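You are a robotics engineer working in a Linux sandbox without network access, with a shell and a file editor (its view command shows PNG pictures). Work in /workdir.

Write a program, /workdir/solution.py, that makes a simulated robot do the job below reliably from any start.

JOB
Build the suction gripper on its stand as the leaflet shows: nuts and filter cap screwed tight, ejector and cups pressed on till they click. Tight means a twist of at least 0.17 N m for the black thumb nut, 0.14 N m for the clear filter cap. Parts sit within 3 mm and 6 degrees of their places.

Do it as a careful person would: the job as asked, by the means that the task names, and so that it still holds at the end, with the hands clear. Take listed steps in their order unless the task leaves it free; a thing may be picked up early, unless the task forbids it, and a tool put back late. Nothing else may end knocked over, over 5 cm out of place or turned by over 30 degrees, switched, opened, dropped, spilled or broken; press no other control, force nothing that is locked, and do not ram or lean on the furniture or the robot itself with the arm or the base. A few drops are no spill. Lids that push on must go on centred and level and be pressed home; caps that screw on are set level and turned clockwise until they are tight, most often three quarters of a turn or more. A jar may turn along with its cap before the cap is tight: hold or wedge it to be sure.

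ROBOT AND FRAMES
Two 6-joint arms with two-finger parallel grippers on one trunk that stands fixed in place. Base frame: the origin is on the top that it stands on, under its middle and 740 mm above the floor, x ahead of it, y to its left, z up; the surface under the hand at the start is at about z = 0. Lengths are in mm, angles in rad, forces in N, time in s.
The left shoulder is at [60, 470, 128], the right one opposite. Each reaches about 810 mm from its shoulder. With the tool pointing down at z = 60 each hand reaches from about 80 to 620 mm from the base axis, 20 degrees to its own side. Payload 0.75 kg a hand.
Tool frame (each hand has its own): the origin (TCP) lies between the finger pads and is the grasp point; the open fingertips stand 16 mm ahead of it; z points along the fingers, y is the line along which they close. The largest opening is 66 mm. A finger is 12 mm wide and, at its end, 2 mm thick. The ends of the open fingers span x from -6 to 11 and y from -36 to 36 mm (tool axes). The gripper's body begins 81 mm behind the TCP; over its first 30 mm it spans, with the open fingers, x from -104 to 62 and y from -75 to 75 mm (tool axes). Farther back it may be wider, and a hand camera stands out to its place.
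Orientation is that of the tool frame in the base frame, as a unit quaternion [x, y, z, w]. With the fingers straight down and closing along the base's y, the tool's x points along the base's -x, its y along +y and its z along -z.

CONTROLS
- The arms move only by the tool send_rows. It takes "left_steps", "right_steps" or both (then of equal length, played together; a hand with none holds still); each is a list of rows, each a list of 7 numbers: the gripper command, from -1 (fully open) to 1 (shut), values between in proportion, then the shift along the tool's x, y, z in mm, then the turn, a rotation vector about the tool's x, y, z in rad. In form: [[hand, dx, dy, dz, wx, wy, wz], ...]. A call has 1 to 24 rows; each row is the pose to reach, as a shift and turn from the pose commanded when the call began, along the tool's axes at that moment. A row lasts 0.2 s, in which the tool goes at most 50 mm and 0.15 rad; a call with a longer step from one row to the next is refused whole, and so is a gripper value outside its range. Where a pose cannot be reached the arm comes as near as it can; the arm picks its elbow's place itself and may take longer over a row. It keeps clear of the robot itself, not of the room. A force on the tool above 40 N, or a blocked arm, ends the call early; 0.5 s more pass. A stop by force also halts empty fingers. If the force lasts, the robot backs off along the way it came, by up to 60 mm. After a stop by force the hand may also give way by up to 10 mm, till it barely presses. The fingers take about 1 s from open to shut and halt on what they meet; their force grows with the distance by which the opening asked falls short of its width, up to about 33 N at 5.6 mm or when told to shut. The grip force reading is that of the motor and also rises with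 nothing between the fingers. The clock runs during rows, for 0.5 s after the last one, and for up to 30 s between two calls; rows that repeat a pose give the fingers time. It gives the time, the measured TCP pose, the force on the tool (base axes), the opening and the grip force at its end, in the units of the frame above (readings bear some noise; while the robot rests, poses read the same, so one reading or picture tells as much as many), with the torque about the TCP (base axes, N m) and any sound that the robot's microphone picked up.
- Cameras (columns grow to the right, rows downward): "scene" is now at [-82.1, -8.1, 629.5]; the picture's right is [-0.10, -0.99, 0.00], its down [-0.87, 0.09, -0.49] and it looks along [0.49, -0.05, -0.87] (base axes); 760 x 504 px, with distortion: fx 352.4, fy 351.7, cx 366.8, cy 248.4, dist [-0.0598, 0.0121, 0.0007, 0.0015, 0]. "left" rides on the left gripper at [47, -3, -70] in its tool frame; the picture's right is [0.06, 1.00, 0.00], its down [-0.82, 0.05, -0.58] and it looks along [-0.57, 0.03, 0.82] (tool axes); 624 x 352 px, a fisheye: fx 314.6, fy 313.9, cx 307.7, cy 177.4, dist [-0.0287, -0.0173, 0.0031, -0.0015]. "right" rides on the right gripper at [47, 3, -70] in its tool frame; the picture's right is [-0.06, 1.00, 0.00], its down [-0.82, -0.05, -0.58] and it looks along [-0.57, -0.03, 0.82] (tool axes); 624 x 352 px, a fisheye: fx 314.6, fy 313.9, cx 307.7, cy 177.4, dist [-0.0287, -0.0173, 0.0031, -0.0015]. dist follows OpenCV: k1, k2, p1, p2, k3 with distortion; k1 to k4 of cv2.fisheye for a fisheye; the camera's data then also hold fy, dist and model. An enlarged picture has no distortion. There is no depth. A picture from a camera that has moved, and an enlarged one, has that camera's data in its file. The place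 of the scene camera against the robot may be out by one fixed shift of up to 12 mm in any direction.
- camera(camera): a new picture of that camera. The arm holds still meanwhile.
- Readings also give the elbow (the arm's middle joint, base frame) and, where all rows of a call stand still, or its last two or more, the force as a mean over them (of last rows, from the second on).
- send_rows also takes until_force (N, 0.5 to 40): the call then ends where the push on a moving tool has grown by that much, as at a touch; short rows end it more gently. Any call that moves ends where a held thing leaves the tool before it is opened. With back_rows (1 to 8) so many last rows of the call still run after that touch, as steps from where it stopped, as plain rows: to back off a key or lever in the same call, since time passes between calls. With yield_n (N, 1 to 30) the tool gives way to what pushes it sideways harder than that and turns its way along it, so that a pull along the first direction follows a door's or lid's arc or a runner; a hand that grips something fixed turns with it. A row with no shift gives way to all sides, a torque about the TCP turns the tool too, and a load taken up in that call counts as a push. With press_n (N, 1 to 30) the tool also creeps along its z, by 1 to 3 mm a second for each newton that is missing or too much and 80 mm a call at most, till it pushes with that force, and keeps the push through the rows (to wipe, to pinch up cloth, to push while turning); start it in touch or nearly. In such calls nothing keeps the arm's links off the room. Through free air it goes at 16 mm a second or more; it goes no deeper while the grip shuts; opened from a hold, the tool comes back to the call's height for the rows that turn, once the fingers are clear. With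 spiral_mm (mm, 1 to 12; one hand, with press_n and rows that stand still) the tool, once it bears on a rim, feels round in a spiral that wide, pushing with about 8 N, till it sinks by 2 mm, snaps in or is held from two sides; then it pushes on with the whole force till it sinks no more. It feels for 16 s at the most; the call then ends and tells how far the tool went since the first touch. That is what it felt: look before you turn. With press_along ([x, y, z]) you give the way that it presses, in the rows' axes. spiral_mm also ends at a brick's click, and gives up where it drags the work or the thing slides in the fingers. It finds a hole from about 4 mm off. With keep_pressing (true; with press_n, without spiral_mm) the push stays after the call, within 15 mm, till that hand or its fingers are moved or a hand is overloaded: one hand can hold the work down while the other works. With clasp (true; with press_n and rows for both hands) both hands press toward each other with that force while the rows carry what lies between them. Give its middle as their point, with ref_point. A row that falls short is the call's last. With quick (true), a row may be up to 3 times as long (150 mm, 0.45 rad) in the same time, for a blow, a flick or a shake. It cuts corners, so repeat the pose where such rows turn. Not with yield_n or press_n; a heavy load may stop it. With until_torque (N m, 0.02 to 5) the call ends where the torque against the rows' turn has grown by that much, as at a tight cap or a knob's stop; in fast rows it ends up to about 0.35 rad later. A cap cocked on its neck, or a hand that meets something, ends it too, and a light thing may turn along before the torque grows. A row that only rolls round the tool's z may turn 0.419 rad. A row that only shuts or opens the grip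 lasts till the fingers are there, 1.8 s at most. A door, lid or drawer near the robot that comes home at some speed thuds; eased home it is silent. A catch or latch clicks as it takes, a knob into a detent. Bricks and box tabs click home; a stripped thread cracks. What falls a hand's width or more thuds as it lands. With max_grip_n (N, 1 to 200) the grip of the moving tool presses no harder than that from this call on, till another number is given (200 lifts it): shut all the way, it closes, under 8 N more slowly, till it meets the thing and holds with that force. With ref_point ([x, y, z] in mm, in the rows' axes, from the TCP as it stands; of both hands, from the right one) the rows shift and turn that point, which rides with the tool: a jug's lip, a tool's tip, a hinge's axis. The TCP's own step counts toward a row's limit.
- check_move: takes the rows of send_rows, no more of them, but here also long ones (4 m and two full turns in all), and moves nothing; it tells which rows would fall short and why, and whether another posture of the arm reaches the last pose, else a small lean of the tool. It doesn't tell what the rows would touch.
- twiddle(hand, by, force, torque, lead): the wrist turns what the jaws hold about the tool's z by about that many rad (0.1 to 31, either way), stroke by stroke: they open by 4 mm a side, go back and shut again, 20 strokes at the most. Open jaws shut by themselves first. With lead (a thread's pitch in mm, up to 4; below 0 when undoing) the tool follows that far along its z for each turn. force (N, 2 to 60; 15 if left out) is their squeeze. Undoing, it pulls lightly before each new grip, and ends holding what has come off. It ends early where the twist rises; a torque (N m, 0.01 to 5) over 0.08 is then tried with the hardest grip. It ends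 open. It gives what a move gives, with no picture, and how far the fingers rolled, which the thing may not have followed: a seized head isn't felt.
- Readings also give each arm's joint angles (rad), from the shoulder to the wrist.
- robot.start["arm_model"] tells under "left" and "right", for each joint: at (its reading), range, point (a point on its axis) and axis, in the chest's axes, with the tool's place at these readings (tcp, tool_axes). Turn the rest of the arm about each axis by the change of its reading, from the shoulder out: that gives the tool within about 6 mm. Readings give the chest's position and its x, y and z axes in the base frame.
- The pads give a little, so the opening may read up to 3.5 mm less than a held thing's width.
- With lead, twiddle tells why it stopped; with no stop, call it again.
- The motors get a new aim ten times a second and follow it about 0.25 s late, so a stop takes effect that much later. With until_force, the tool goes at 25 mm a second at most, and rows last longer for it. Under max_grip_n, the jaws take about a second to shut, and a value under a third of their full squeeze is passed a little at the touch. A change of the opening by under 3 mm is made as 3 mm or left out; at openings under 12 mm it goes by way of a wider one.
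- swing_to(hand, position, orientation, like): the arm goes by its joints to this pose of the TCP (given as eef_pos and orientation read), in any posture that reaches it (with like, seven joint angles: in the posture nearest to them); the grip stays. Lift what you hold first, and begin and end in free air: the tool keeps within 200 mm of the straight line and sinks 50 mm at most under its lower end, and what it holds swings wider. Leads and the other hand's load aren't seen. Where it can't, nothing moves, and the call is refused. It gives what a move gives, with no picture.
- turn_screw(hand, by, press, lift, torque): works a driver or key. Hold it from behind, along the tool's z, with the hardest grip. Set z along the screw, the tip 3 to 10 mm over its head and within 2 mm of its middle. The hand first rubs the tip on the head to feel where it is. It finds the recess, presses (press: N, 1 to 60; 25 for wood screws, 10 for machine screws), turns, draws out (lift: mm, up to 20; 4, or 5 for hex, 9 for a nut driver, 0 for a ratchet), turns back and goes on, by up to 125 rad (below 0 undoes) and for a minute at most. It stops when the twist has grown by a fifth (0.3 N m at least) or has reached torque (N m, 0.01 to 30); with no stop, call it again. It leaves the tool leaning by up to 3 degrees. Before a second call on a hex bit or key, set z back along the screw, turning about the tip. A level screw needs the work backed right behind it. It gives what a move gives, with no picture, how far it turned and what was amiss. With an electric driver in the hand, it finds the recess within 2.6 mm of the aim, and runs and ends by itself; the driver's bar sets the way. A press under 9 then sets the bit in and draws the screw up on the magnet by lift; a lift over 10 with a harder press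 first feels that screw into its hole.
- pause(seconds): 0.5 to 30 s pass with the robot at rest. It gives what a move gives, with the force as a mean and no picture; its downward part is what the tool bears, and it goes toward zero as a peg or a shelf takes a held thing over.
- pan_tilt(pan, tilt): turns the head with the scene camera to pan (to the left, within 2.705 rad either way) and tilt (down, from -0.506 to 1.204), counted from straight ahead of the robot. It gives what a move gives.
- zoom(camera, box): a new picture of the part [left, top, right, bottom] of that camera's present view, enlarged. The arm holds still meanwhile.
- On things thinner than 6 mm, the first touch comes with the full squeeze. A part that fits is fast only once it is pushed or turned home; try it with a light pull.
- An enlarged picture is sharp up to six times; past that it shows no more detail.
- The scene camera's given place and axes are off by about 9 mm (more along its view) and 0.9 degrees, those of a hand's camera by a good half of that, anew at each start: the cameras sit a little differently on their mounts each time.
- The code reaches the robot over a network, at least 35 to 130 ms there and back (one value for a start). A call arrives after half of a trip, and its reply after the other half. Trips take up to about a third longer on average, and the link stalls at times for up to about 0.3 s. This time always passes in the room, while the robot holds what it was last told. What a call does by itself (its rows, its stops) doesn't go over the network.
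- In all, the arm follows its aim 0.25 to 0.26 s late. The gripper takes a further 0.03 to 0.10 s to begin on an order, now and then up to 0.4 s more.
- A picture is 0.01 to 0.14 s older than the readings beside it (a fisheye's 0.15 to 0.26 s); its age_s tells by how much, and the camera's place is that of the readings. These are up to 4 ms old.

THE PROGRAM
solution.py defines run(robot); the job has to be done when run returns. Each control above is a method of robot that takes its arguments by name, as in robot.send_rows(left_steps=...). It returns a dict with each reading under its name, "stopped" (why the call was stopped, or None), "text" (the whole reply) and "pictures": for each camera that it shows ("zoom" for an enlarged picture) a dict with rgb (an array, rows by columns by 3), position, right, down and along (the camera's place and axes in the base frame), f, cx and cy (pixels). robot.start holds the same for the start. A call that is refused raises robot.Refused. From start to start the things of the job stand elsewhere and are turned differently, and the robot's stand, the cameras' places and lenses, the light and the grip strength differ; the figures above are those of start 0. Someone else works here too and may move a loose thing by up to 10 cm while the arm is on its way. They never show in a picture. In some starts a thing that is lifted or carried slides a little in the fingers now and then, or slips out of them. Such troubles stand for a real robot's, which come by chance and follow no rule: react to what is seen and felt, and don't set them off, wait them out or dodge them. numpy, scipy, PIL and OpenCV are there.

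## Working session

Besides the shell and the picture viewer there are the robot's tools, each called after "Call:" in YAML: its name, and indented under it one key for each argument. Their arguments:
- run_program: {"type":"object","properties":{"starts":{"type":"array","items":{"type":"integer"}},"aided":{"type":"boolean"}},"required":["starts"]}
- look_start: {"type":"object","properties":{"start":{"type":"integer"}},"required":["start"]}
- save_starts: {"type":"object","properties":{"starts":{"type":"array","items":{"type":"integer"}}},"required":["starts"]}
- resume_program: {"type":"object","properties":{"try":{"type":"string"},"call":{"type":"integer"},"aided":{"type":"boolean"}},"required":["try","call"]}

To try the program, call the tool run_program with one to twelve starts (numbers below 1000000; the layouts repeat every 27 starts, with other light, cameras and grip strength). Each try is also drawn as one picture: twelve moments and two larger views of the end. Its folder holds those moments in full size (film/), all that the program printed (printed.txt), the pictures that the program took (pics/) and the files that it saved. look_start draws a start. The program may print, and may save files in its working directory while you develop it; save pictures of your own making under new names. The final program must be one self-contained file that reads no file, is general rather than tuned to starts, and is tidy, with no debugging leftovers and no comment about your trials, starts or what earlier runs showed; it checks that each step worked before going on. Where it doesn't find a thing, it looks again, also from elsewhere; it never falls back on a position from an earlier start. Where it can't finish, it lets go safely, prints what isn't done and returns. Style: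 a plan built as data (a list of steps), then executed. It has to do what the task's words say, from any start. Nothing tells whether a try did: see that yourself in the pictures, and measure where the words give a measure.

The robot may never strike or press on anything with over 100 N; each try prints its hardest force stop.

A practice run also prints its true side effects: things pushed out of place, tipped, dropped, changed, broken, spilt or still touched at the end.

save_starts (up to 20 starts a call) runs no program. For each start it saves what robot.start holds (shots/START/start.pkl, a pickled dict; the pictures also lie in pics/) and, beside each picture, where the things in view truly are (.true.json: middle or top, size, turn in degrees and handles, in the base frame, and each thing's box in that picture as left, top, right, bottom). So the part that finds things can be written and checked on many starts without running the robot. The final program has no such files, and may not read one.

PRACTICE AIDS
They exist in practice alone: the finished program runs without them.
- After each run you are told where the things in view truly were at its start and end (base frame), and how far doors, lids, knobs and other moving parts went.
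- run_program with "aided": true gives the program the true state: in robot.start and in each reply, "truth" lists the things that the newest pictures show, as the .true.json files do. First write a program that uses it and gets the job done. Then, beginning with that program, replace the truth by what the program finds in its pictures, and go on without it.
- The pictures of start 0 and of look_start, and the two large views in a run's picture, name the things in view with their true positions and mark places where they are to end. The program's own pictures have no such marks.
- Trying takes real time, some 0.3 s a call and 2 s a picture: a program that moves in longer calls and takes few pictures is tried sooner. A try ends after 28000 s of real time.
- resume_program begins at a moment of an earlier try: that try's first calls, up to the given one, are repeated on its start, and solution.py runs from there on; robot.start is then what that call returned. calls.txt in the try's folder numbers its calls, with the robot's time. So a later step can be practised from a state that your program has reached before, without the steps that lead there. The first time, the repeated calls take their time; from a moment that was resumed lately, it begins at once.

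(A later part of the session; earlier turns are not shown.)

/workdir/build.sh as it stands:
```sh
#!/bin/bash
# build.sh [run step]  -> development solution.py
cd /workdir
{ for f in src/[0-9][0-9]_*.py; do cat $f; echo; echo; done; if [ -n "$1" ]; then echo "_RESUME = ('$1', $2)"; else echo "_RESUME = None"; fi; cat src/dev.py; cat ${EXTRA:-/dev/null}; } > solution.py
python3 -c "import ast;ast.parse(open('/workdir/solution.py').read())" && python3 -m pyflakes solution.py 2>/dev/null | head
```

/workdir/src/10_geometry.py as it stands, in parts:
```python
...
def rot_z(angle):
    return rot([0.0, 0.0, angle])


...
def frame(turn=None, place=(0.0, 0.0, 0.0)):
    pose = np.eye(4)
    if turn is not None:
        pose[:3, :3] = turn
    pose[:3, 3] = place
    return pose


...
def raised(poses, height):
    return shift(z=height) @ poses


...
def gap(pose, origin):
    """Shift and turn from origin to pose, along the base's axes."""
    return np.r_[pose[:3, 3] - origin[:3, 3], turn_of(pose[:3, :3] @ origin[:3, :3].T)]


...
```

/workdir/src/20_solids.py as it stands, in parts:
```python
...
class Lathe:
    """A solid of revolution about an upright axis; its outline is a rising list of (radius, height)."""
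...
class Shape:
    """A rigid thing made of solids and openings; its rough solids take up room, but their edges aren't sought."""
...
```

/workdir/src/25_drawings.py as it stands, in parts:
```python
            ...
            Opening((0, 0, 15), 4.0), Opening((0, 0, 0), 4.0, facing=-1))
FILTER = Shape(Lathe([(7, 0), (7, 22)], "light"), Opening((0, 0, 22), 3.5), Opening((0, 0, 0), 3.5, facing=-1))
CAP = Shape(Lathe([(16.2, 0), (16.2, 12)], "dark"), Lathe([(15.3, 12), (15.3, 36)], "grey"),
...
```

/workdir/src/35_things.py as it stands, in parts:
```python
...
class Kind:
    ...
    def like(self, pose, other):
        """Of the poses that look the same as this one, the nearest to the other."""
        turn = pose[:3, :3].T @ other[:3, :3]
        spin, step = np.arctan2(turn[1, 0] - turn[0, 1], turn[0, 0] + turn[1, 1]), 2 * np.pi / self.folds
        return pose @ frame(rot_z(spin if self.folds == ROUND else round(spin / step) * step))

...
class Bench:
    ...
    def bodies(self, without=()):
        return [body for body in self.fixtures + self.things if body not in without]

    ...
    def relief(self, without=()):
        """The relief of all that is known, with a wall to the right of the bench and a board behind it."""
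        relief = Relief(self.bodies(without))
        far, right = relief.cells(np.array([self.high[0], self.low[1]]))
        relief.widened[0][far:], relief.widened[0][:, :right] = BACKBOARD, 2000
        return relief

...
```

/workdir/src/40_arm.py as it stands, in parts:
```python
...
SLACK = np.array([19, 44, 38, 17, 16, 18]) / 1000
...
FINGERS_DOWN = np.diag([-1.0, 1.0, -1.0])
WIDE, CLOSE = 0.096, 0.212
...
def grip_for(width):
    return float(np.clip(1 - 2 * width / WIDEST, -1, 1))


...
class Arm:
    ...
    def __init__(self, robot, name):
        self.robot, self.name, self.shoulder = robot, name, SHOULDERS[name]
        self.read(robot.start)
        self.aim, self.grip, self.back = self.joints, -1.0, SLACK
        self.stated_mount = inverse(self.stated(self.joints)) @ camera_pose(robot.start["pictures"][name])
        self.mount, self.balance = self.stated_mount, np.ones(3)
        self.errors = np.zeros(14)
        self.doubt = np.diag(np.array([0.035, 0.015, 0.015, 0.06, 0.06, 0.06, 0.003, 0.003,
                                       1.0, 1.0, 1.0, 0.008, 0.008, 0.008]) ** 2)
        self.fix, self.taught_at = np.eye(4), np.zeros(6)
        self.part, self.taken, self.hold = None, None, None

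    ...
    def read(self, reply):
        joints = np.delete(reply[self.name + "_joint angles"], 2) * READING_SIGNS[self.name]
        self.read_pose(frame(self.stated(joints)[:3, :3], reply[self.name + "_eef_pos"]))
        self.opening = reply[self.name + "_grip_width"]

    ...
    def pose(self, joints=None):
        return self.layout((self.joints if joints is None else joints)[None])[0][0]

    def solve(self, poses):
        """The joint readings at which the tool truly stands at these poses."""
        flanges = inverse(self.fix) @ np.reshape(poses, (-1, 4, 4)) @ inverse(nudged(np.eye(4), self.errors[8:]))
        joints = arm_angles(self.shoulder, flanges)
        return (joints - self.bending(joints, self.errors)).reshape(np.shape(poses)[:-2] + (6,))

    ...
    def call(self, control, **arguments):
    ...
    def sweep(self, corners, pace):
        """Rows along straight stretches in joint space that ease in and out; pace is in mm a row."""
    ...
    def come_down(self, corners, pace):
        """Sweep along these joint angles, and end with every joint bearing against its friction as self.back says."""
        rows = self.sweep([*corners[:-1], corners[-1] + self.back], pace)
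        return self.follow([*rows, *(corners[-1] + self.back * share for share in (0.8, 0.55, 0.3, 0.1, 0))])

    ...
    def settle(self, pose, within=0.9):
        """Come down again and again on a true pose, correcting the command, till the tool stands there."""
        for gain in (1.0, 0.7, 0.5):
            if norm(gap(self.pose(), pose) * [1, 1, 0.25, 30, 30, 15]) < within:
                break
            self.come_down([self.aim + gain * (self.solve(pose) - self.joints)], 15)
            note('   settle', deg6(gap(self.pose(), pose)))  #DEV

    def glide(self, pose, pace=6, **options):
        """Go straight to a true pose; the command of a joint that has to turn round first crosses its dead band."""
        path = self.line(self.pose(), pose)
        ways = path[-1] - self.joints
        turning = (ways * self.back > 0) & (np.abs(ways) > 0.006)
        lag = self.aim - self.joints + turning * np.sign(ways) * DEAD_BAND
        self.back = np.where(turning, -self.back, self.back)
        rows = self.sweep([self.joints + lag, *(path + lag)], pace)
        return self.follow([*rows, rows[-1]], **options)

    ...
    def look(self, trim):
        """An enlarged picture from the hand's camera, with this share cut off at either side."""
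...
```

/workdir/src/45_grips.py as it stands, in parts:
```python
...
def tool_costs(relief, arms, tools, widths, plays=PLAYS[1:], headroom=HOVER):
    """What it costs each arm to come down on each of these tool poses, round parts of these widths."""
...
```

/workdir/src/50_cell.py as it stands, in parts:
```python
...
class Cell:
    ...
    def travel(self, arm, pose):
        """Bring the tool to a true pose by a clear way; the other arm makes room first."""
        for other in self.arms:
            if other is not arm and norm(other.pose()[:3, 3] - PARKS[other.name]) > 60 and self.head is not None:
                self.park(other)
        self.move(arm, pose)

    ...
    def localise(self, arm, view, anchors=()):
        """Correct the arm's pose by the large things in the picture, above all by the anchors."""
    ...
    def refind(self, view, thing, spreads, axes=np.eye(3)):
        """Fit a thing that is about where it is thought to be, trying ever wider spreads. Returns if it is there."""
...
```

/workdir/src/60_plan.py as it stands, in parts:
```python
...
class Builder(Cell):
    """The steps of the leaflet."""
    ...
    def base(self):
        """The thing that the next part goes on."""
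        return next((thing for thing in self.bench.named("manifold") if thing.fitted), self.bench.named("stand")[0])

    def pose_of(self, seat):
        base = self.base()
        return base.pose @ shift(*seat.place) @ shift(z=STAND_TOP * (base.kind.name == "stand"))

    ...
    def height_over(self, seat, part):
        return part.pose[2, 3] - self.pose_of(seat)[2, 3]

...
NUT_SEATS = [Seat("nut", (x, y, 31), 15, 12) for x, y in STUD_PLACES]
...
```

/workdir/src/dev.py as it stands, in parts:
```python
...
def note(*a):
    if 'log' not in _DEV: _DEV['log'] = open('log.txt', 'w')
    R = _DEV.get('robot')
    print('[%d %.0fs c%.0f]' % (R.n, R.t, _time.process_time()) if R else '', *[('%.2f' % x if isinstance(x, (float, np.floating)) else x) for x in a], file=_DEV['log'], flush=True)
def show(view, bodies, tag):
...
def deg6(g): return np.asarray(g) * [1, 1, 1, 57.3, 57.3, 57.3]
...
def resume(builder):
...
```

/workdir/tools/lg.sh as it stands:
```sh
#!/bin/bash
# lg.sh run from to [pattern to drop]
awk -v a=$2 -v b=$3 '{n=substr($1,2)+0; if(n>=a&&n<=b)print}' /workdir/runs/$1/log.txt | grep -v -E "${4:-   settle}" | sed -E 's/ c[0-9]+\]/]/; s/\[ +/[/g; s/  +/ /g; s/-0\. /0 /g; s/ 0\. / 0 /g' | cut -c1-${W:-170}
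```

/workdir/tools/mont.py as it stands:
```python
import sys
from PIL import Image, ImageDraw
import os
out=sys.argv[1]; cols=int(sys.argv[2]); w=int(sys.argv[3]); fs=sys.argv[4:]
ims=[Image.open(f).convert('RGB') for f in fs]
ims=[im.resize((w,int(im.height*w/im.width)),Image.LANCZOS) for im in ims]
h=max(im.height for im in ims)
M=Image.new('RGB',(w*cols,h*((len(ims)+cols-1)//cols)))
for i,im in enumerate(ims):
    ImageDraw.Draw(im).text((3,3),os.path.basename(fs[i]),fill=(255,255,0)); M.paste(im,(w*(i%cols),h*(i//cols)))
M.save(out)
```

```bash
cd /workdir; tools/lg.sh 020_start3 29 70 "settle|measure|move|refind";  grep -n "STEP 7" runs/020_start3/log.txt | cut -c1-30; echo; tools/lg.sh 020_start4 29 50 "settle"
```

```text
[29 41s] localise 0.84 ['manifo', 'stand', 'wide t', 'long t'] [0.9 -0.8 0.7 -0.2 0.6 0 ]
[29 41s] STEP 1 clear_stand [Seat(part='plunger', place=(-68.0, 16.0, 8), depth=12, enough=3.0), Seat(part='nut', place=(-104.0, 0.0, 31), depth=15, enough=12), Seat(part
[29 41s] STEP 2 put Seat(part='manifold', place=(0, 0, 0), depth=15, enough=3.0)
[29 41s] plan left 0.48 [74. 234. 23.] final w 56 tilts [7, 8]
[31 45s] localise 0.83 ['manifo', 'stand', 'wide t', 'long t', 'keeper'] [1.7 0 0.7 -0.3 0.4 -0.2]
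[34 50s] at grip [0. -2.1 -0.2 -0.2 -0.3 -0.2]
[36 52s] shut 55.70 32.20 [0. -1.8 -0.3 -0.1 -0.3 -0.3]
[41 59s] localise 0.82 ['stand', 'wide t', 'long t'] [0.7 -0.3 2.2 -0.1 0 0.2]
[43 62s] line up [-0.7 0.7 43.2 0.3 -0.1 -0.4]
[47 69s] line up [0.6 0.6 24.8 0.1 0.2 0.1]
[50 75s] line up [0.3 1. 18.8 0.2 0 -0.1]
[51 78s] push 16.78 [1.1, 0.0, 9.3]
[52 79s] push 0.00 [0.4, 2.1, 2.7]
[52 79s] sunk [1.5 0.3 2. 0 -0.3 0.2] [0.4, 2.1, 2.7]
[53 79s] localise 0.92 ['stand', 'wide t', 'long t'] [-2.1 3.1 -1. -0.7 0.2 -0.2]
[53 79s] seen [-0.5 4. 0.9 -0.8 0 0 ]
[56 83s] localise 0.89 ['stand', 'manifo', 'wide t', 'long t'] [0.6 -2.6 -1.2 0.8 -0.1 0.1]
[56 83s] seated [-0.4 2.2 0.1 0 0 0 ]
[56 83s] STEP 3 put Seat(part='plunger', place=(-68.0, 16.0, 8), depth=12, enough=3.0)
[56 83s] plan right 0.43 [394. -218. 27.] final w 9.60 tilts [7, 7]
[59 93s] localise 0.77 ['manifo', 'stand', 'long t'] [0.5 3. 2.1 -0.2 0 -0.2]
[62 98s] at grip [0.5 -1.1 -0.9 -0.4 0.3 -0.1]
[64 99s] shut 8.60 32.10 [0.4 -1.2 -1. -0.4 0.3 0 ]
[70 109s] localise 0.84 ['manifo', 'stand', 'wide t', 'long t', 'keeper'] [-0.3 4. 1.8 -0.3 0.4 0.1]
[70 109s] line up [-4.3 7.3 48. 0 0.4 0 ]
183:[156 253s c26] STEP 7 put 

[29 42s] localise 0.80 ['stand', 'wide t', 'long t', 'keeper'] [-1.9 -0.7 -0.8 0 -0.7 0.1]
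[29 42s] STEP 1 clear_stand [Seat(part='plunger', place=(-68.0, 16.0, 8), depth=12, enough=3.0), Seat(part='nut', place=(-104.0, 0.0, 31), depth=15, enough=12), Seat(part
[30 47s] move left cost 0.87 [262. -1. 76.] [4.8 0.5 1.1 0.3 -0.4 0.2]
[31 47s] localise 0.80 ['stand', 'wide t', 'long t'] [-1.1 -0.6 -0.6 0.1 -0.3 -0.4]
[31 47s] refind cup [0.74] [2.3 -0.7 -0.4 0.7 0.3 -0.4]
[34 51s] refind cup [0.83] [0.4 -0.1 0.1 0.1 0 -0.2]
[35 53s] at grip [-1.6 -0.2 0.8 0.2 0.2 -0.5]
[37 55s] shut 8.00 32.90 [-2.2 -0.3 -0.5 0.1 0.5 -0.3]
[38 57s] TROUBLE the fingers didn't close on the cup as they should
[40 64s] move left cost 0.93 [380. 430. 250.] [-1.9 3.8 1.6 -0.5 -0.4 0.4]
[49 64s] survey [('manifold', 0.94, [5.0, 296.0, 23.0]), ('wide tray', 0.98, [159.0, -258.0, 9.0]), ('long tray', 0.99, [278.0, -258.0, 7.0]), ('keeper', 0.76, [284.0, 25
[50 72s] move right cost 0.99 [260. 14. 75.] [-1.4 2.4 1.5 0 -0.1 0.2]
```

```bash
cd /workdir; tools/lg.sh 020_start3 156 276 "settle|move|refind|localise|measure" | cut -c1-120; echo; tools/lg.sh 020_start5 0 420 "settle|move|refind|localise|measure|line up|at grip" | cut -c1-130
```

```text
[156 253s] seated [0.3 0.4 -0.2 0.1 0.1 0 ]
[156 253s] STEP 7 put Seat(part='keeper', place=(-43, 0, 23), depth=40, enough=3.0)
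[156 253s] plan left 0.80 [226. 306. 16.] final w 52 tilts [0, 0]
[164 273s] at grip [0.2 -1.5 0.2 -0.2 0.2 -0.4]
[166 274s] shut 51.50 31.70 [-0.1 -1.4 -0.3 -0.1 0 0.2]
[173 284s] line up [5.4 0.4 67.3 0.6 0.3 0.1]
[175 287s] line up [0.4 0.6 50.6 0 0.2 0.1]
[177 290s] line up [0. 0.2 42.7 0.1 -0.3 0.1]
[178 294s] push 9.28 [1.2, 1.7, 4.6]
[179 297s] push 0.00 [1.0, -1.7, 6.6]
[179 297s] sunk [-0.7 -1.6 33.4 -0.5 -0.4 0.2] [1.0, -1.7, 6.6]
[180 297s] seen [-1.8 -1.5 31.1 0 -0.2 -0.1]
[182 300s] line up [-2.4 -1.4 48.8 0.7 0 -0.1]
[185 306s] line up [0. 0.8 44. 0 0.2 -0.2]
[186 310s] push 12.18 [1.0, 0.4, 4.3]
[187 313s] push -0.00 [-0.1, 1.2, 4.8]
[187 313s] sunk [1.8 -5.1 31.7 -2.3 -0.8 -0.1] [-0.1, 1.2, 4.8]
[188 313s] seen [1.9 -4.7 31.1 0 -0.6 -0.2]
[190 316s] line up [0.1 0.6 39.1 1.4 0 -0.3]
[194 323s] line up [0. 2. 41. 2.1 0.2 -0.3]
[197 328s] line up [-0.1 0.9 43. 0.1 0.2 0 ]
[198 333s] push 3.10 [1.1, -0.3, 5.5]
[199 336s] push 0.00 [1.1, -1.6, 6.0]
[199 336s] sunk [1.8 -8.1 39.8 -2.3 -0.7 0.2] [1.1, -1.6, 6.0]
[200 336s] seen [0.5 -9.1 40.1 -2.1 -0.5 0.3]
[202 338s] line up [-1.5 -5.8 41.9 -0.8 0 0.2]
[205 343s] line up [-0.4 0.9 42.4 0.3 0.3 0 ]
[206 348s] push 10.19 [-0.1, -0.1, 2.7]
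[207 351s] push 0.11 [0.9, -0.4, 6.4]
[207 351s] sunk [1.6 -4.4 31.9 -2.3 -0.7 0.3] [0.9, -0.4, 6.4]
[208 351s] seen [3. -2.4 30.6 -0.2 -0.4 -0.1]
[210 353s] line up [-0.9 1.7 38.2 1.6 0.5 -0.2]
[214 361s] line up [0. 0.8 42.3 -0.3 0.3 -0.2]
[215 365s] push 11.16 [-1.0, 1.6, 4.7]
[216 368s] push 0.20 [-1.2, 2.6, 5.8]
[216 368s] sunk [2.3 -5.8 30.8 -2.8 -0.6 0.1] [-1.2, 2.6, 5.8]
[217 368s] seen [2.1 -5. 30.8 -0.1 -0.4 0.2]
[219 371s] line up [1.4 -1.2 37.9 1.5 0.2 -0.1]
[223 378s] line up [0.5 0.8 41.9 -0.2 0.2 -0.2]
[224 382s] push 10.67 [1.4, 1.4, 5.2]
[225 385s] push 0.10 [0.2, 3.0, 5.7]
[225 385s] sunk [1.3 -5.8 31. -2.7 -0.7 0.2] [0.2, 3.0, 5.7]
[226 385s] seen [1.1 -5.6 31.2 -0.1 -0.5 0.2]
[227 388s] TROUBLE the keeper doesn't go into its seat
[245 407s] survey [('leaflet', 0.8, [519.0, 101.0, 133.0]), ('wide tray', 1.01, [209.0, -310.0, 9.0]), ('long tray', 0.9
[245 407s] plan left 0.80 [227. 307. 18.] final w 52 tilts [0, 0]
[250 416s] at grip [-1.5 0.2 0.2 -0.1 0.1 0.1]
[252 418s] shut 51.50 31.70 [-1.7 0.4 -0.8 0.1 0.3 0.1]
[256 422s] TROUBLE the keeper slipped out of the fingers
[267 427s] survey [('leaflet', 0.8, [519.0, 101.0, 133.0]), ('wide tray', 1.01, [209.0, -310.0, 9.0]), ('long tray', 0.9
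[267 427s] plan left 2.50 [239. 257. 16.] final w 52 tilts [0, 0]
[273 439s] at grip [-0.2 0.1 5.5 -0.1 0.2 -0.1]
[275 440s] shut 26.80 1.40 [2. -2. 7.1 -0.3 -0.2 0.1]
[276 442s] TEXT send_rows stops so far: 1, the hardest at 40 N
[276 442s] TROUBLE the fingers didn't close on the keeper as they should

[0 0s] STEP 0 prepare
[12 6s] survey [('manifold', 0.73, [218.0, 272.0, 23.0]), ('wide tray', 0.98, [259.0, -310.0, 9.0]), ('long tray', 0.89, [386.0, -
[15 17s] mount right 0.78 [0.8 -0.8 -5.6 0.2 0.8 -0.2] [1.2 1.2 1.2]
[24 35s] mount left 0.80 [3.6 -3.6 -8.7 -0.1 0.1 -0.2] [1.1 1. 1.1]
[29 44s] STEP 1 clear_stand [Seat(part='plunger', place=(-68.0, 16.0, 8), depth=12, enough=3.0), Seat(part='nut', place=(-104.0, 0
[36 55s] shut 22.90 33.00 [-2.5 -0.5 -1.2 0.3 0.2 -0.1]
[55 90s] shut 8.60 33.20 [0.9 -1.5 -1. -0.3 0.1 -0.1]
[72 115s] shut 22.60 33.60 [-0.5 0.4 -1.5 -0.2 0.4 0 ]
[83 134s] STEP 2 put Seat(part='manifold', place=(0, 0, 0), depth=15, enough=3.0)
[83 134s] plan left 0.49 [218. 272. 23.] final w 56 tilts [0, 0]
[91 150s] shut 55.60 32.80 [-1.4 -0.2 0.8 0 0 0.1]
[107 179s] push 17.16 [1.6, 0.8, 10.1]
[107 179s] sunk [0. -0.7 0.7 -0.1 0 -0.2] [1.6, 0.8, 10.1]
[108 179s] seen [0.5 0.3 -0.3 -0.1 -0.2 0.1]
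[111 183s] seated [0.3 0 -0.2 0 0 -0.1]
[111 183s] STEP 3 put Seat(part='plunger', place=(-68.0, 16.0, 8), depth=12, enough=3.0)
[111 183s] plan left 0.40 [121. 13. 28.] final w 9.60 tilts [0, 0]
[119 197s] shut 8.60 32.50 [-0.3 0.3 -1. 0.4 0.3 0.1]
[133 221s] push 16.05 [0.5, 0.4, 11.5]
[133 221s] sunk [-0.4 -0.8 0.3 -0.6 -0.1 0 ] [0.5, 0.4, 11.5]
[134 221s] seen [-0.2 -0.1 0.1 0 0 0 ]
[137 225s] seated [-0.2 -0.3 -0.2 -0.3 0.1 0 ]
[137 225s] STEP 4 put Seat(part='plunger', place=(-18.0, 16.0, 8), depth=12, enough=3.0)
[137 225s] plan right 0.40 [555. -266. 27.] final w 9.60 tilts [0, 0]
[146 243s] shut 8.60 33.10 [-1.4 1.8 -0.5 0.2 0.4 -0.3]
[159 267s] push 14.48 [-2.0, -1.5, 10.4]
[160 268s] push 0.00 [-1.1, -0.3, 4.7]
[160 268s] sunk [0.3 -0.2 1.1 0.4 0 -0.1] [-1.1, -0.3, 4.7]
[161 268s] seen [0.1 -0.3 0.4 -0.2 -0.1 0 ]
[164 273s] seated [0.3 0.1 0 -0.1 0.3 0 ]
[164 273s] STEP 5 put Seat(part='plunger', place=(-68.0, -16.0, 8), depth=12, enough=3.0)
[164 273s] plan left 0.40 [191. 0 27.] final w 9.60 tilts [0, 0]
[172 290s] shut 8.60 33.00 [-1.3 0.5 -1.3 0.6 0 0.3]
[185 314s] push 16.35 [-0.9, 3.1, 12.6]
[185 314s] sunk [-1. -0.9 -0.4 -0.3 -0.3 -0.1] [-0.9, 3.1, 12.6]
[186 314s] seen [-0.2 -0.4 0 0.1 -0.3 0 ]
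[189 318s] seated [-0.1 -0.4 -0.4 0.2 0 0 ]
[189 318s] STEP 6 put Seat(part='plunger', place=(-18.0, -16.0, 8), depth=12, enough=3.0)
[189 318s] plan right 0.43 [308. -538. 27.] final w 9.60 tilts [8, 7]
[198 336s] shut 8.60 32.80 [0 -0.3 -0.5 0 0.1 -0.3]
[210 356s] push 13.95 [-2.9, -1.3, 12.8]
[211 358s] push 0.00 [-1.1, -0.4, 4.2]
[211 358s] sunk [0.4 0.3 1. 0.5 -0.2 -0.1] [-1.1, -0.4, 4.2]
[212 358s] seen [0. 0.4 0.4 -0.1 0.1 0 ]
[215 362s] seated [0.1 0.6 0.1 0.5 -0.1 0 ]
[215 362s] STEP 7 put Seat(part='keeper', place=(-43, 0, 23), depth=40, enough=3.0)
[215 362s] plan left 0.60 [401. 216. 16.] final w 52 tilts [0, 0]
[224 380s] shut 51.50 32.40 [0.2 -0.8 -0.9 0.1 0.1 0.1]
[238 405s] push 35.06 [-0.1, 2.0, 5.1]
[239 407s] push 0.31 [-1.0, 3.9, 6.1]
[239 407s] sunk [-0.6 -1.2 6.7 -0.1 0 -0.3] [-1.0, 3.9, 6.1]
[240 407s] seen [-0.4 -1.8 5.7 -1.6 -0.3 -0.3]
[246 420s] push 13.09 [2.2, -0.9, 5.9]
[247 423s] push -0.01 [0.1, -0.2, 3.0]
[247 423s] sunk [1.3 -5.6 31.1 -1.9 -0.7 -0.3] [0.1, -0.2, 3.0]
[248 423s] seen [1.9 -4.1 32. -0.2 -0.8 -0.2]
[254 435s] push 9.08 [1.4, -0.7, 5.2]
[255 439s] push -0.00 [1.0, -0.3, 6.3]
[255 439s] sunk [2. -5.7 32.2 -1.7 -0.6 -0.3] [1.0, -0.3, 6.3]
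[256 439s] seen [1.8 -4.7 32.2 -0.2 -0.7 -0.1]
[267 461s] push 11.13 [1.1, -0.6, 4.8]
[268 464s] push 0.09 [0.2, 1.5, 5.5]
[268 464s] sunk [1.6 -4.9 32.1 -2.1 -1. -0.1] [0.2, 1.5, 5.5]
[269 464s] seen [2. -4.1 31.9 -0.2 -1. 0 ]
[282 491s] push 3.14 [1.9, -1.0, 6.2]
[283 495s] push 0.00 [1.0, -2.7, 5.6]
[283 495s] sunk [3.3 -6.6 40.3 -2.1 -1. -0.1] [1.0, -2.7, 5.6]
[284 495s] seen [3.7 -5.9 40.7 0 -0.6 0.1]
[290 506s] push 1.21 [1.0, -1.1, 6.5]
[290 506s] sunk [1.6 -5.9 40.7 -1. -0.8 -0.1] [1.0, -1.1, 6.5]
[291 506s] seen [1.7 -5.5 40.9 0 -0.9 0 ]
[292 508s] TROUBLE the keeper doesn't go into its seat
[311 530s] survey [('wide tray', 0.98, [259.0, -310.0, 9.0]), ('long tray', 0.89, [386.0, -297.0, 7.0]), ('keeper', 0.92, [402.0, 
[311 530s] plan left 0.60 [402. 215. 16.] final w 52 tilts [0, 0]
[319 544s] shut 51.50 33.20 [-2.5 0.5 -0.5 0.4 0.3 0.6]
[333 569s] push 43.41 [1.5, 0.6, 10.3]
[333 569s] sunk [-0.4 -1.2 0.6 -0.3 0.2 0.1] [1.5, 0.6, 10.3]
[334 569s] seen [-0.2 0.1 0.4 -0.2 -0.2 0.1]
[337 573s] seated [-0.4 -0.7 0.4 0 -0.1 0.1]
[337 573s] STEP 8 put Seat(part='nut', place=(-104.0, 0.0, 31), depth=15, enough=12)
[337 573s] plan left 0.50 [170. -77. 8.] final w 23.40 tilts [3, 0]
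[346 590s] shut 22.60 32.70 [0.1 1.8 -4.2 0.4 -0.2 -0.1]
[359 612s] push 11.54 [1.6, 2.4, 7.5]
[360 614s] push 0.20 [1.5, 1.6, 5.6]
[360 614s] sunk [-0.4 -0.2 6.9 4.3 -3.5 -0.1] [1.5, 1.6, 5.6]
[361 614s] seen [-0.3 0.5 7. -0.6 -1.7 0 ]
[364 618s] seated [-0.3 0.3 7.6 -0.9 -0.5 0 ]
[364 618s] STEP 9 put Seat(part='nut', place=(18.0, 0.0, 31), depth=15, enough=12)
[364 618s] plan right 0.50 [190. 70. 8.] final w 23.40 tilts [3, 0]
[378 644s] shut 22.60 32.80 [2. 0.7 -0.3 0.6 0.2 -0.4]
[390 666s] push 12.06 [-0.9, -0.1, 9.7]
[391 667s] push -0.00 [-2.1, -1.0, 5.0]
[391 667s] sunk [-0.1 -0.2 5.6 -1. 2.4 0.1] [-2.1, -1.0, 5.0]
[392 667s] seen [-0.1 -0.7 5. -1.4 1.5 0 ]
[395 672s] seated [-0.2 0 5. 0.6 0.2 0 ]
[395 672s] STEP 10 put Seat(part='filter', place=(101.0, 0.0, 28), depth=12, enough=3.0)
[395 672s] plan right 0.70 [444. -489. 11.] final w 14 tilts [0, 0]
[402 684s] shut 12.70 32.90 [-0.3 0.5 -2. 0.3 0.1 -0.2]
[405 686s] TROUBLE the filter isn't seen in the fingers
[409 696s] TROUBLE the filter isn't seen in the fingers
[412 702s] TROUBLE the filter isn't seen in the fingers
```

```bash
cd /workdir; tools/lg.sh 020_start0 194 209 "settle"; tools/lg.sh 020_start5 397 412 "settle"; python3 tools/mont.py /tmp/a.png 4 470 runs/020_start0/dbg/{0193,0204,0206,0209}*.jpg runs/020_start5/dbg/{0401,0403,0405,0364}*.jpg runs/020_start4/dbg/0036*.jpg runs/020_start5/dbg/{0361,0392,0395}*.jpg
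```

```text
[194 298s] measure plunger [0.54, 0.54] [-0.2 0.2 0.8 -0.9 0.1 0 ] [-0.2 0.1 0.9 -0.9 0.1 0 ] 8.60
[195 301s] move left cost 0.81 [312. 102. 119.] [3.7 3. 0 0.1 -0.4 0.4]
[196 301s] localise 0.96 ['manifo', 'stand', 'keeper'] [-0.5 0.2 0.3 0 -0.2 0.1]
[196 301s] measure plunger [0.53, 0.52] [-0.1 0.5 -0.2 -0.6 0.1 0 ] [0 0.4 -1.1 -1.3 -0.1 0 ] 8.60
[196 301s] line up [4. 2.4 40.9 0.1 -0.7 0 ]
[199 306s] localise 0.98 ['manifo', 'stand', 'keeper'] [-0.4 -0.9 -0.1 0.6 -0.1 -0.1]
[199 306s] measure plunger [0.44, 0.51] [-0.1 0 1.2 -0.9 0.1 0 ] [-3.7 14.1 -8. 13. 2.4 0.1] SLIPPED 8.60
[199 306s] line up [-4. 11.5 14.2 14.1 2.2 0 ]
[201 309s] localise 0.97 ['manifo', 'stand', 'keeper'] [0.6 -0.4 1.1 0 -0.3 0 ]
[201 309s] measure plunger [0.44, 0.44] [-0.5 -0.2 0.8 -0.1 0.6 0 ] [-1.5 4.8 0.6 4.1 2.9 0 ] 8.60
[201 309s] line up [0.2 -1.5 17.7 -0.3 0.5 0 ]
[204 314s] localise 0.97 ['manifo', 'stand', 'keeper'] [-0.5 0 -0.7 0 0. -0.1]
[204 314s] measure plunger [0.49, 0.47] [-0.1 0.1 -0.2 0.3 0.3 0 ] [0. 0.2 -5.3 0.3 0.2 0 ] 8.60
[204 314s] line up [0.1 -0.1 13.9 0.4 -0.1 0 ]
[205 316s] push 13.62 [-0.9, 2.9, 7.5]
[205 316s] sunk [0.8 -2.3 0.3 -0.3 -0.5 -0.2] [-0.9, 2.9, 7.5]
[206 316s] localise 0.97 ['manifo', 'stand'] [0.1 0 -0.7 -0.1 0 0.1]
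[206 316s] measure plunger [0.48, 0.54] [-0.2 0.1 0.6 0.3 0.4 0 ] [0.2 -2.5 -2.4 -2.7 -0.4 0 ] SLIPPED 8.60
[206 316s] seen [1.2 -5.8 -2. -3.5 -1.1 0 ]
[209 320s] localise 0.89 ['manifo', 'stand', 'wide t', 'long t', 'keeper'] [-0.1 1. -0.1 -0.5 0.2 0 ]
[209 320s] refind plunger [0.25, 0.15] [0. 0 0. 0 0. 0.]
[209 320s] TROUBLE the plunger isn't where it was
[397 678s] localise 0.18 ['long t'] [0.7 0.5 0.2 0.2 -0.1 -0.1]
[397 678s] refind filter [0.55] [4.9 2.1 0.2 0 0.9 0 ]
[399 680s] refind filter [0.52] [0.1 0.1 -0.3 0.7 -1.9 0 ]
[400 683s] at grip [-0.2 0.6 -1.5 0.3 0.2 -0.2]
[402 684s] shut 12.70 32.90 [-0.3 0.5 -2. 0.3 0.1 -0.2]
[405 686s] measure filter [0.31, 0.32] [1.5 0.7 -2.8 -1.8 2.9 0 ] [1.9 2.2 -4. 1.1 3.5 0.1] 12.70
[405 686s] TROUBLE the filter isn't seen in the fingers
[408 696s] move right cost 1.35 [172. 1. 59.] [-2.9 1.3 -2.9 -0.4 0.1 -0.5]
[409 696s] localise 0.63 ['manifo', 'stand', 'long t', 'keeper'] [-0.5 1.4 0.8 0 0.4 0.1]
[409 696s] measure filter [0.27, 0.31] [0.9 0.3 -1.5 -1. 1.8 0 ] [2.1 2.7 -3.9 3.3 2. 0 ] 12.70
[409 696s] TROUBLE the filter isn't seen in the fingers
[411 702s] move right cost 0.33 [172. 1. 59.] [-4.3 0.9 -2.3 -0.1 -0.2 -0.2]
[412 702s] localise 0.63 ['manifo', 'stand', 'long t', 'keeper'] [-0.4 0.4 0.7 0 0.1 -0.1]
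[412 702s] measure filter [0.3, 0.33] [1. 0.6 -1.9 -0.7 2.4 0 ] [1.8 2.6 -3.7 2.9 2.7 0 ] 12.70
[412 702s] TROUBLE the filter isn't seen in the fingersTraceback (most recent call last):
  File "/workdir/tools/mont.py", line 5, in <module>
    ims=[Image.open(f).convert('RGB') for f in fs]
         ~~~~~~~~~~^^^
    fp = builtins.open(filename, "rb")
FileNotFoundError: [Errno 2] No such file or directory: 'runs/020_start0/dbg/0193*.jpg'
```

View /tmp/a.png

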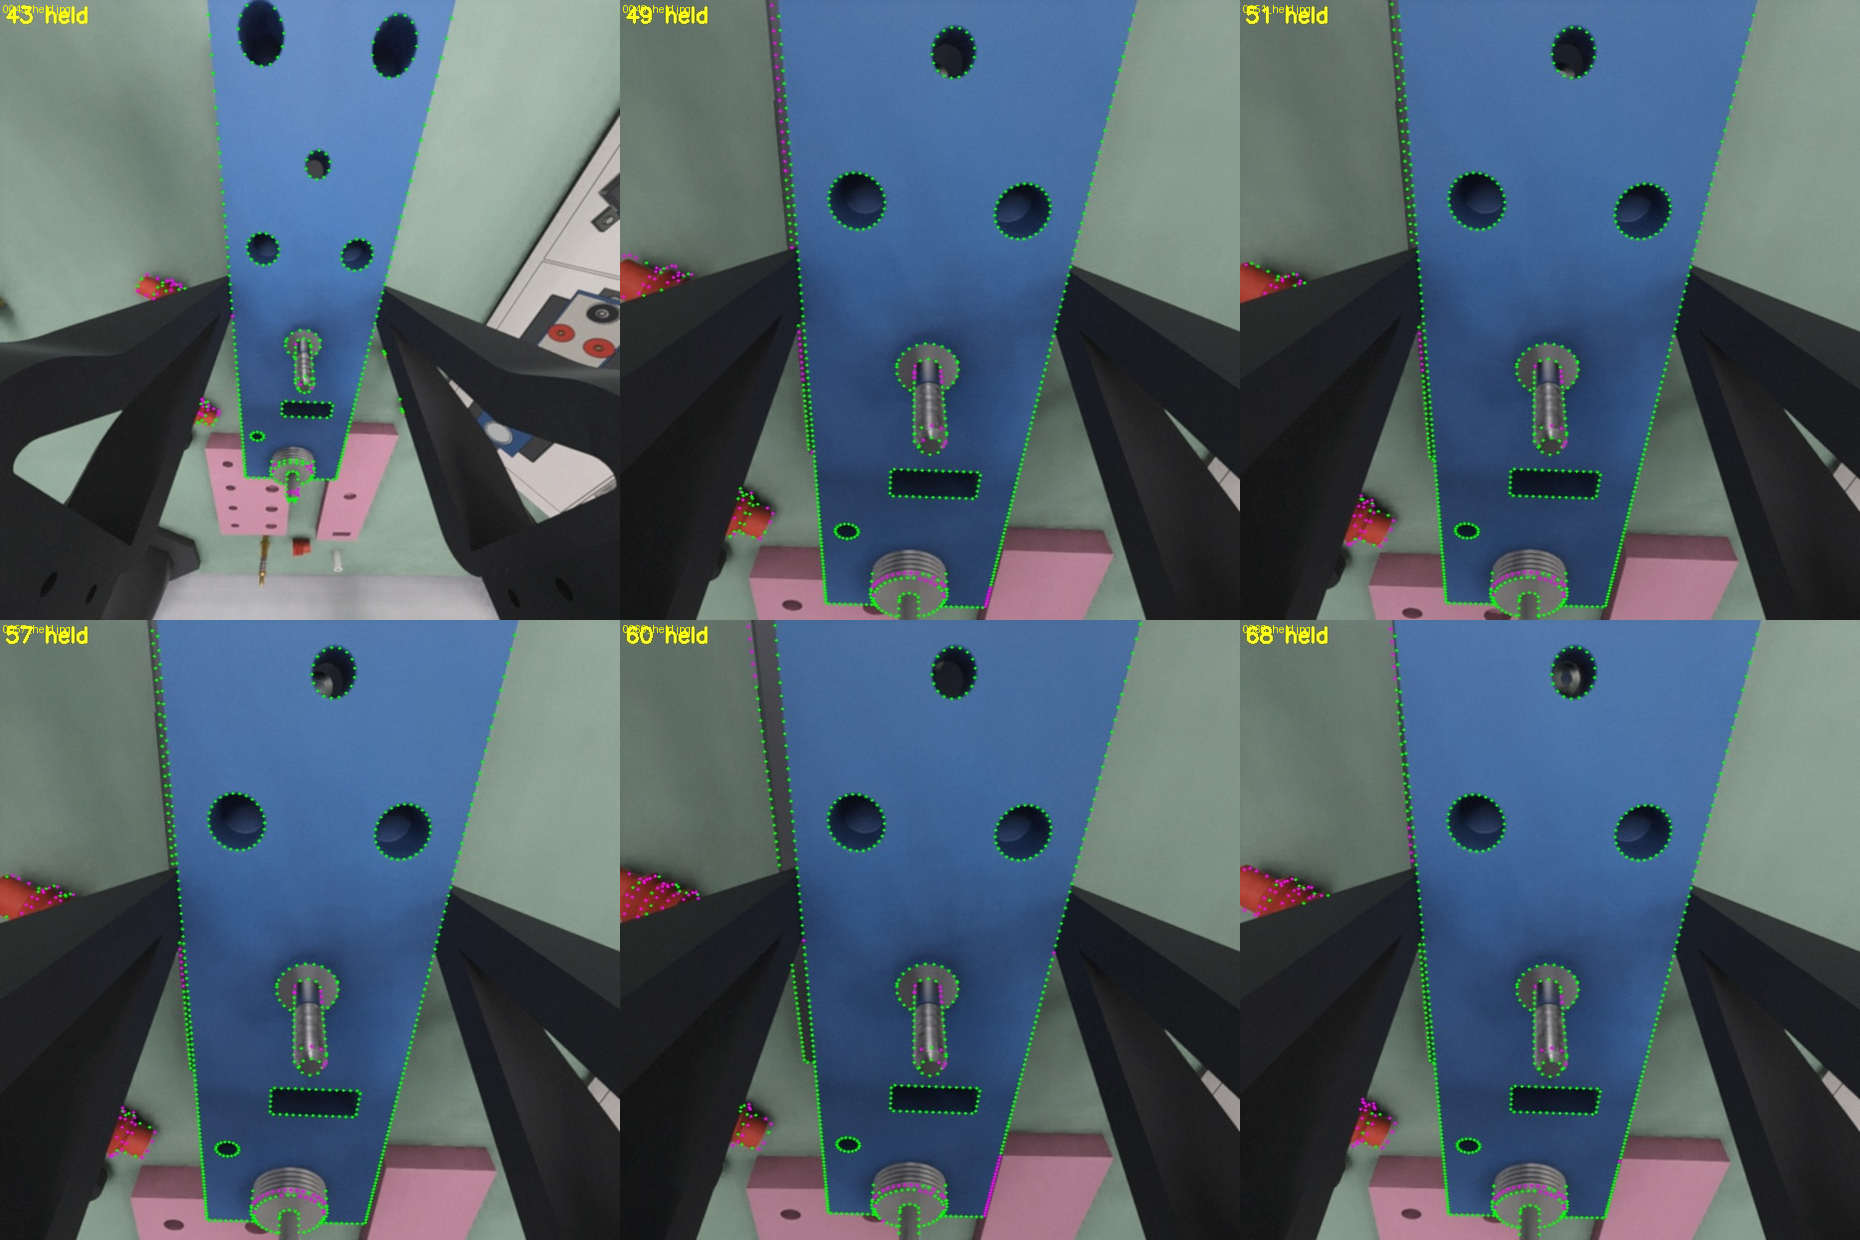

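```bash
cd /workdir; sed -i 's/fs=sys.argv\[4:\]/fs=[f for f in sys.argv[4:] if os.path.exists(f)]\nif os.path.exists(out): os.remove(out)/' tools/mont.py; python3 tools/mont.py /tmp/a.png 4 470 runs/020_start0/dbg/{0199,0204,0206,0209}*.jpg runs/020_start5/dbg/{0401,0403,0405,0364}*.jpg runs/020_start4/dbg/0036*.jpg runs/020_start5/dbg/{0361,0392,0395}*.jpg
```

```text
(no output)
```

View /tmp/a.png

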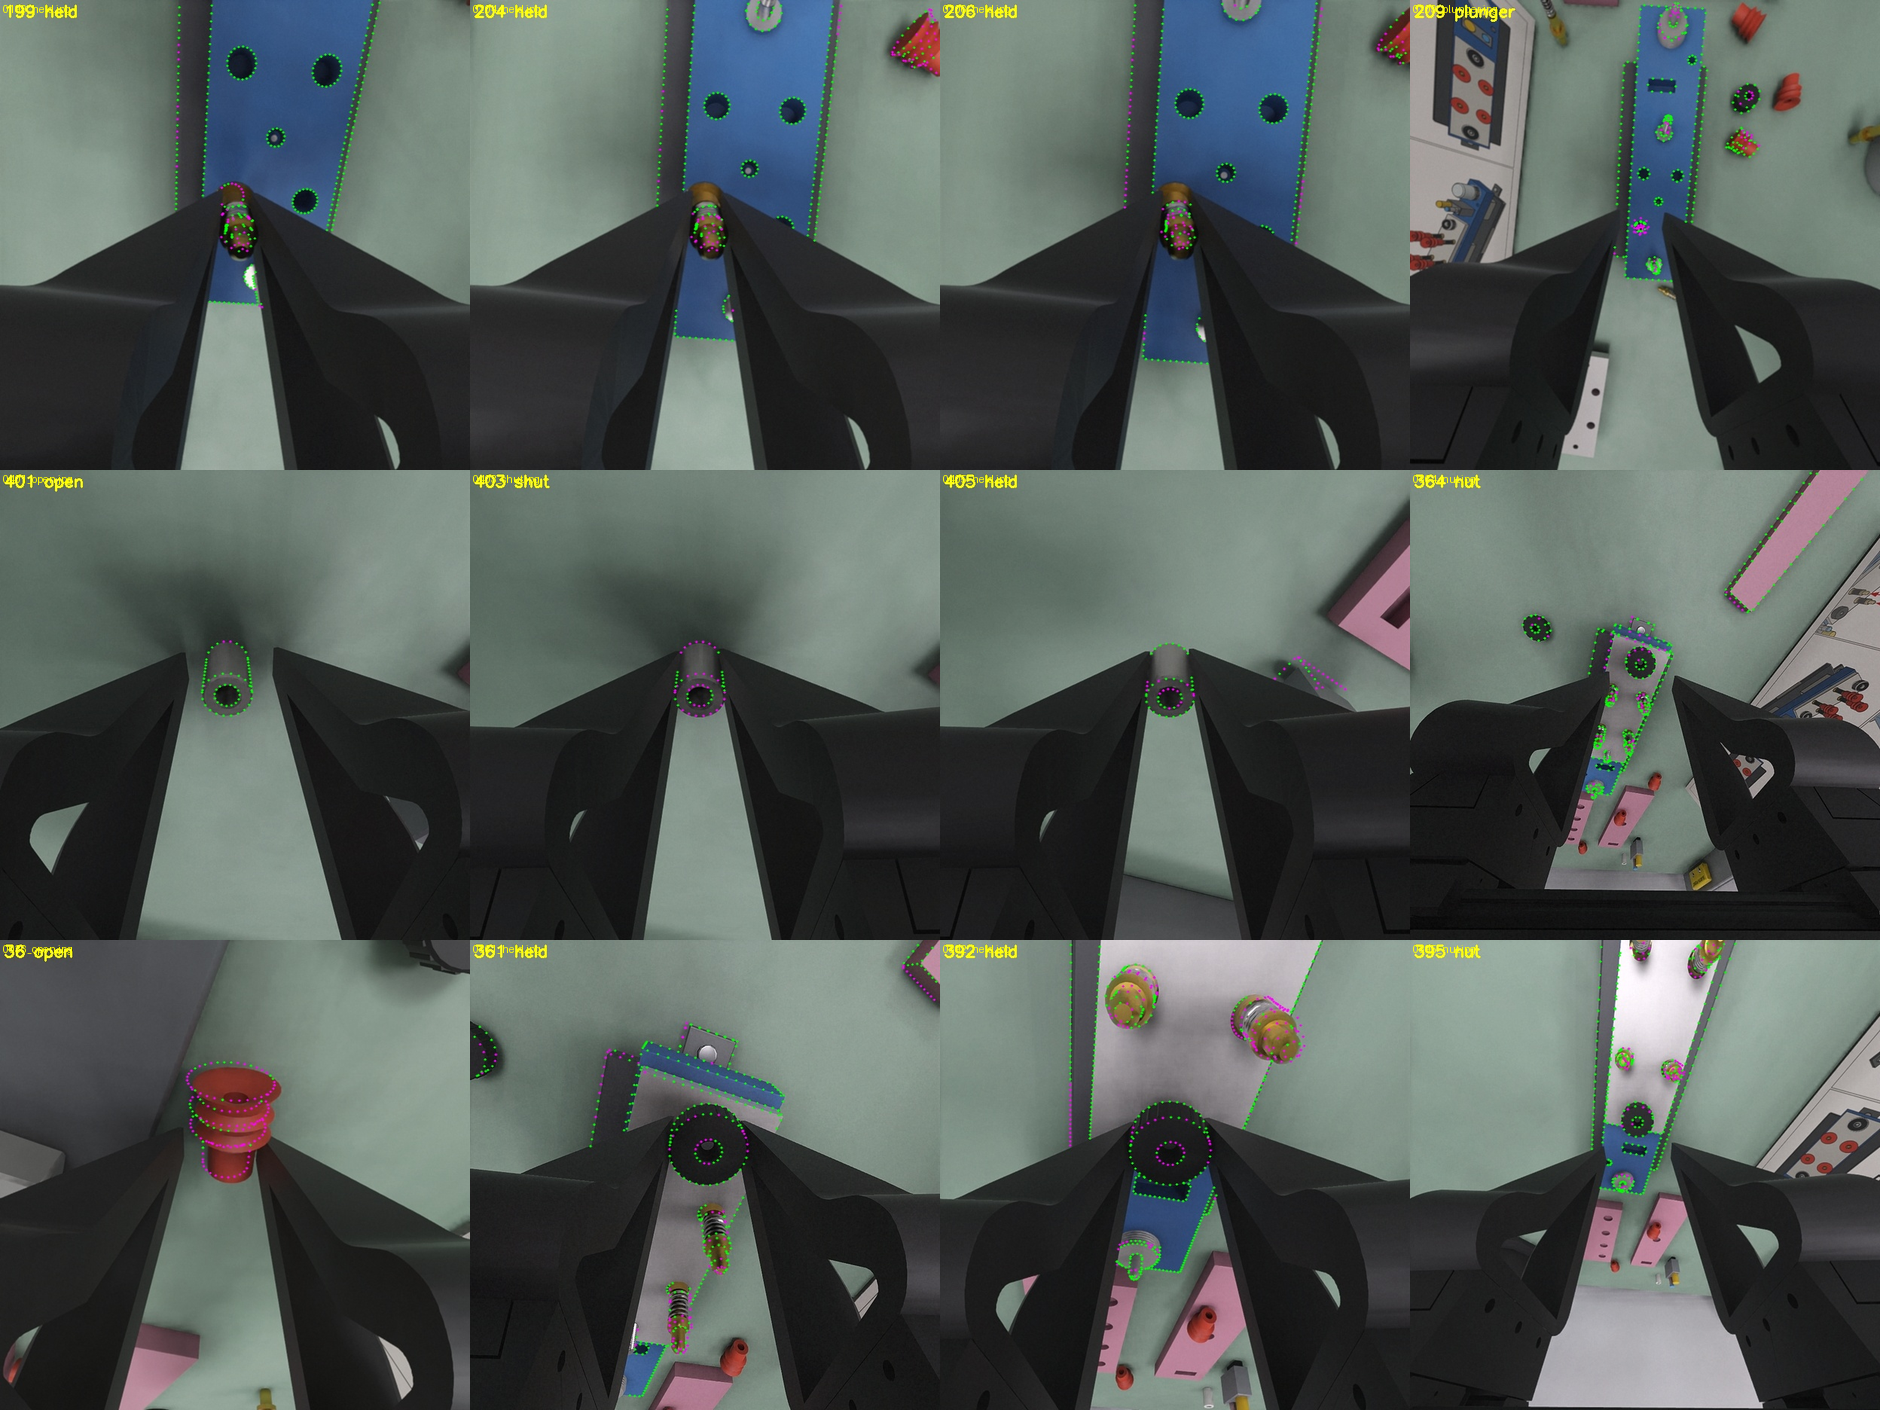

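```bash
cd /workdir; python3 - <<'E'
def sub(f,a,b,n=1):
    s=open(f).read(); assert s.count(a)>=1,(f,a); open(f,'w').write(s.replace(a,b) if n==0 else s.replace(a,b,n))
f='src/40_arm.py'
sub(f,"self.aim, self.grip, self.back = self.joints, -1.0, SLACK","self.aim, self.grip, self.back, self.bearing = self.joints, -1.0, SLACK, SLACK")
sub(f,'''        rows = self.sweep([*corners[:-1], corners[-1] + self.back], pace)
''','''        rows, self.bearing = self.sweep([*corners[:-1], corners[-1] + self.back], pace), self.back
''')
sub(f,"turning = (ways * self.back > 0)","turning = (ways * self.bearing > 0)")
sub(f,"self.back = np.where(turning, -self.back, self.back)","self.bearing = np.where(turning, -self.bearing, self.bearing)")
sub('src/25_drawings.py','FILTER = Shape(Lathe([(7, 0), (7, 22)], "light")','FILTER = Shape(Lathe([(7, 0), (7, 22)], "grey")')
E
cat > exp/t1.py <<'E'
def _run(robot):
    b = Builder(robot); resume(b)
    for seat in NUT_SEATS[::-1]:
        part = b.seated[seat]; relief = b.bench.relief([part])
        part.pose = raised(b.pose_of(seat), b.height_over(seat, part))
        tools = np.array([part.pose @ frame(rot_z(a) @ FINGERS_DOWN, (0, 0, 10 + 11)) for a in np.arange(0, 2 * np.pi, np.pi / 12)])
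        costs = tool_costs(relief, b.arms, tools, np.full(len(tools), 23.4))
        note(costs)
        rolls = np.array([np.abs(a.solve(tools)[:, 5]) for a in b.arms])
        side, k = np.unravel_index((costs + 0.3 * rolls).argmin(), costs.shape); arm = b.arms[side]; tool = tools[k]
        arm.grip = grip_for(33)
        b.travel(arm, raised(tool, 45))
        view = arm.look(WIDE); b.localise(arm, view, [b.base()])
        arm.settle(raised(tool, 22)); view = arm.look(CLOSE); b.localise(arm, view, [b.base()]); show(view, b.bench.bodies(), 'above')
        arm.settle(raised(tool, 8)); arm.glide(tool, 4)
        view = arm.look(CLOSE); b.localise(arm, view, [b.base()]); show(view, b.bench.bodies(), 'at')
        note('at', deg6(gap(arm.pose(), tool)), arm.joints * 57.3)
        for by in (1.0, 3.0, 12.0, 31.0, 31.0):
            r = arm.call('twiddle', hand=arm.name, by=by, force=15, torque=0.25, lead=1.0)
            arm.aim = arm.joints
            note('twiddle', by, deg6(gap(arm.pose(), tool)), arm.joints * 57.3, arm.opening, r[arm.name + '_wrist_force'], r[arm.name + '_torque'], {k: v for k, v in r.items() if not k.startswith(('left', 'right', 'text', 'chest', 'head', 'pic'))})
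            view = arm.look(CLOSE); b.localise(arm, view, [b.base()]); b.refind(view, part, [(1, 1, 3, 1, 1, 1)]); note('nut', deg6(gap(part.pose, part.kind.like(b.pose_of(seat), part.pose))))
            if r['stopped']: break
        arm.grip = grip_for(33)
        arm.glide(raised(arm.pose(), 60), 10)
E
EXTRA=exp/t1.py ./build.sh 020_start5 10
```

```text
(no output)
```

Call:
resume_program:
  try: "020_start5"
  call: 395

```text
start 5: the program ran to its end; ended at 920 s after 33 calls; force stops 0; side effects: none; picture: runs/021_start5/film.png
truly, at the start (base frame, mm): blue manifold middle [216.0, 270.0, 23.0], turned 48.0 degrees; keeper plate middle [400.0, 215.0, 16.0], turned -104.0 degrees; white filter middle [446.0, -490.0, 11.0], turned -97.0 degrees; brass plunger middle [358.0, -32.0, 28.0], turned 131.0 degrees; brass plunger middle [556.0, -266.0, 28.0], turned -21.0 degrees; brass plunger middle [310.0, -539.0, 28.0], turned 97.0 degrees; brass plunger middle [119.0, 12.0, 28.0], turned 123.0 degrees; black thumb nut middle [358.0, -100.0, 8.0], turned 97.0 degrees; black thumb nut middle [265.0, -38.0, 20.0], turned 93.0 degrees; clear filter cap middle [205.0, -436.0, 18.0], turned 4.0 degrees; vacuum ejector middle [452.0, -397.0, 28.0], turned -6.0 degrees; red suction cup middle [147.0, -270.0, 10.0], turned 26.0 degrees; red suction cup middle [318.0, -436.0, 10.0], turned 108.0 degrees; red suction cup middle [369.0, -248.0, 24.0], turned 85.0 degrees; red suction cup middle [405.0, -138.0, 10.0], turned 91.0 degrees; plunger holder middle [260.0, -310.0, 9.0], turned -90.0 degrees
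truly, at the end (base frame, mm): blue manifold middle [295.0, -21.0, 51.0], turned -90.0 degrees; keeper plate middle [295.0, 21.0, 55.0], turned 90.0 degrees; white filter middle [446.0, -490.0, 11.0], turned -97.0 degrees; brass plunger middle [279.0, 46.0, 64.0], turned 146.0 degrees; brass plunger middle [311.0, -4.0, 64.0], turned -11.0 degrees; brass plunger middle [279.0, -3.0, 64.0], turned -146.0 degrees; brass plunger middle [311.0, 46.0, 64.0], turned 146.0 degrees; black thumb nut middle [295.0, -39.0, 71.0], turned -28.0 degrees; black thumb nut middle [295.0, 83.0, 70.0], turned 5.0 degrees; clear filter cap middle [205.0, -436.0, 18.0], turned 4.0 degrees; vacuum ejector middle [452.0, -397.0, 28.0], turned -6.0 degrees; red suction cup middle [147.0, -270.0, 10.0], turned 26.0 degrees; red suction cup middle [318.0, -436.0, 10.0], turned 108.0 degrees; red suction cup middle [369.0, -248.0, 24.0], turned 85.0 degrees; red suction cup middle [405.0, -138.0, 10.0], turned 91.0 degrees; keeper rest middle [399.0, 216.0, 6.0], turned -104.0 degrees
```

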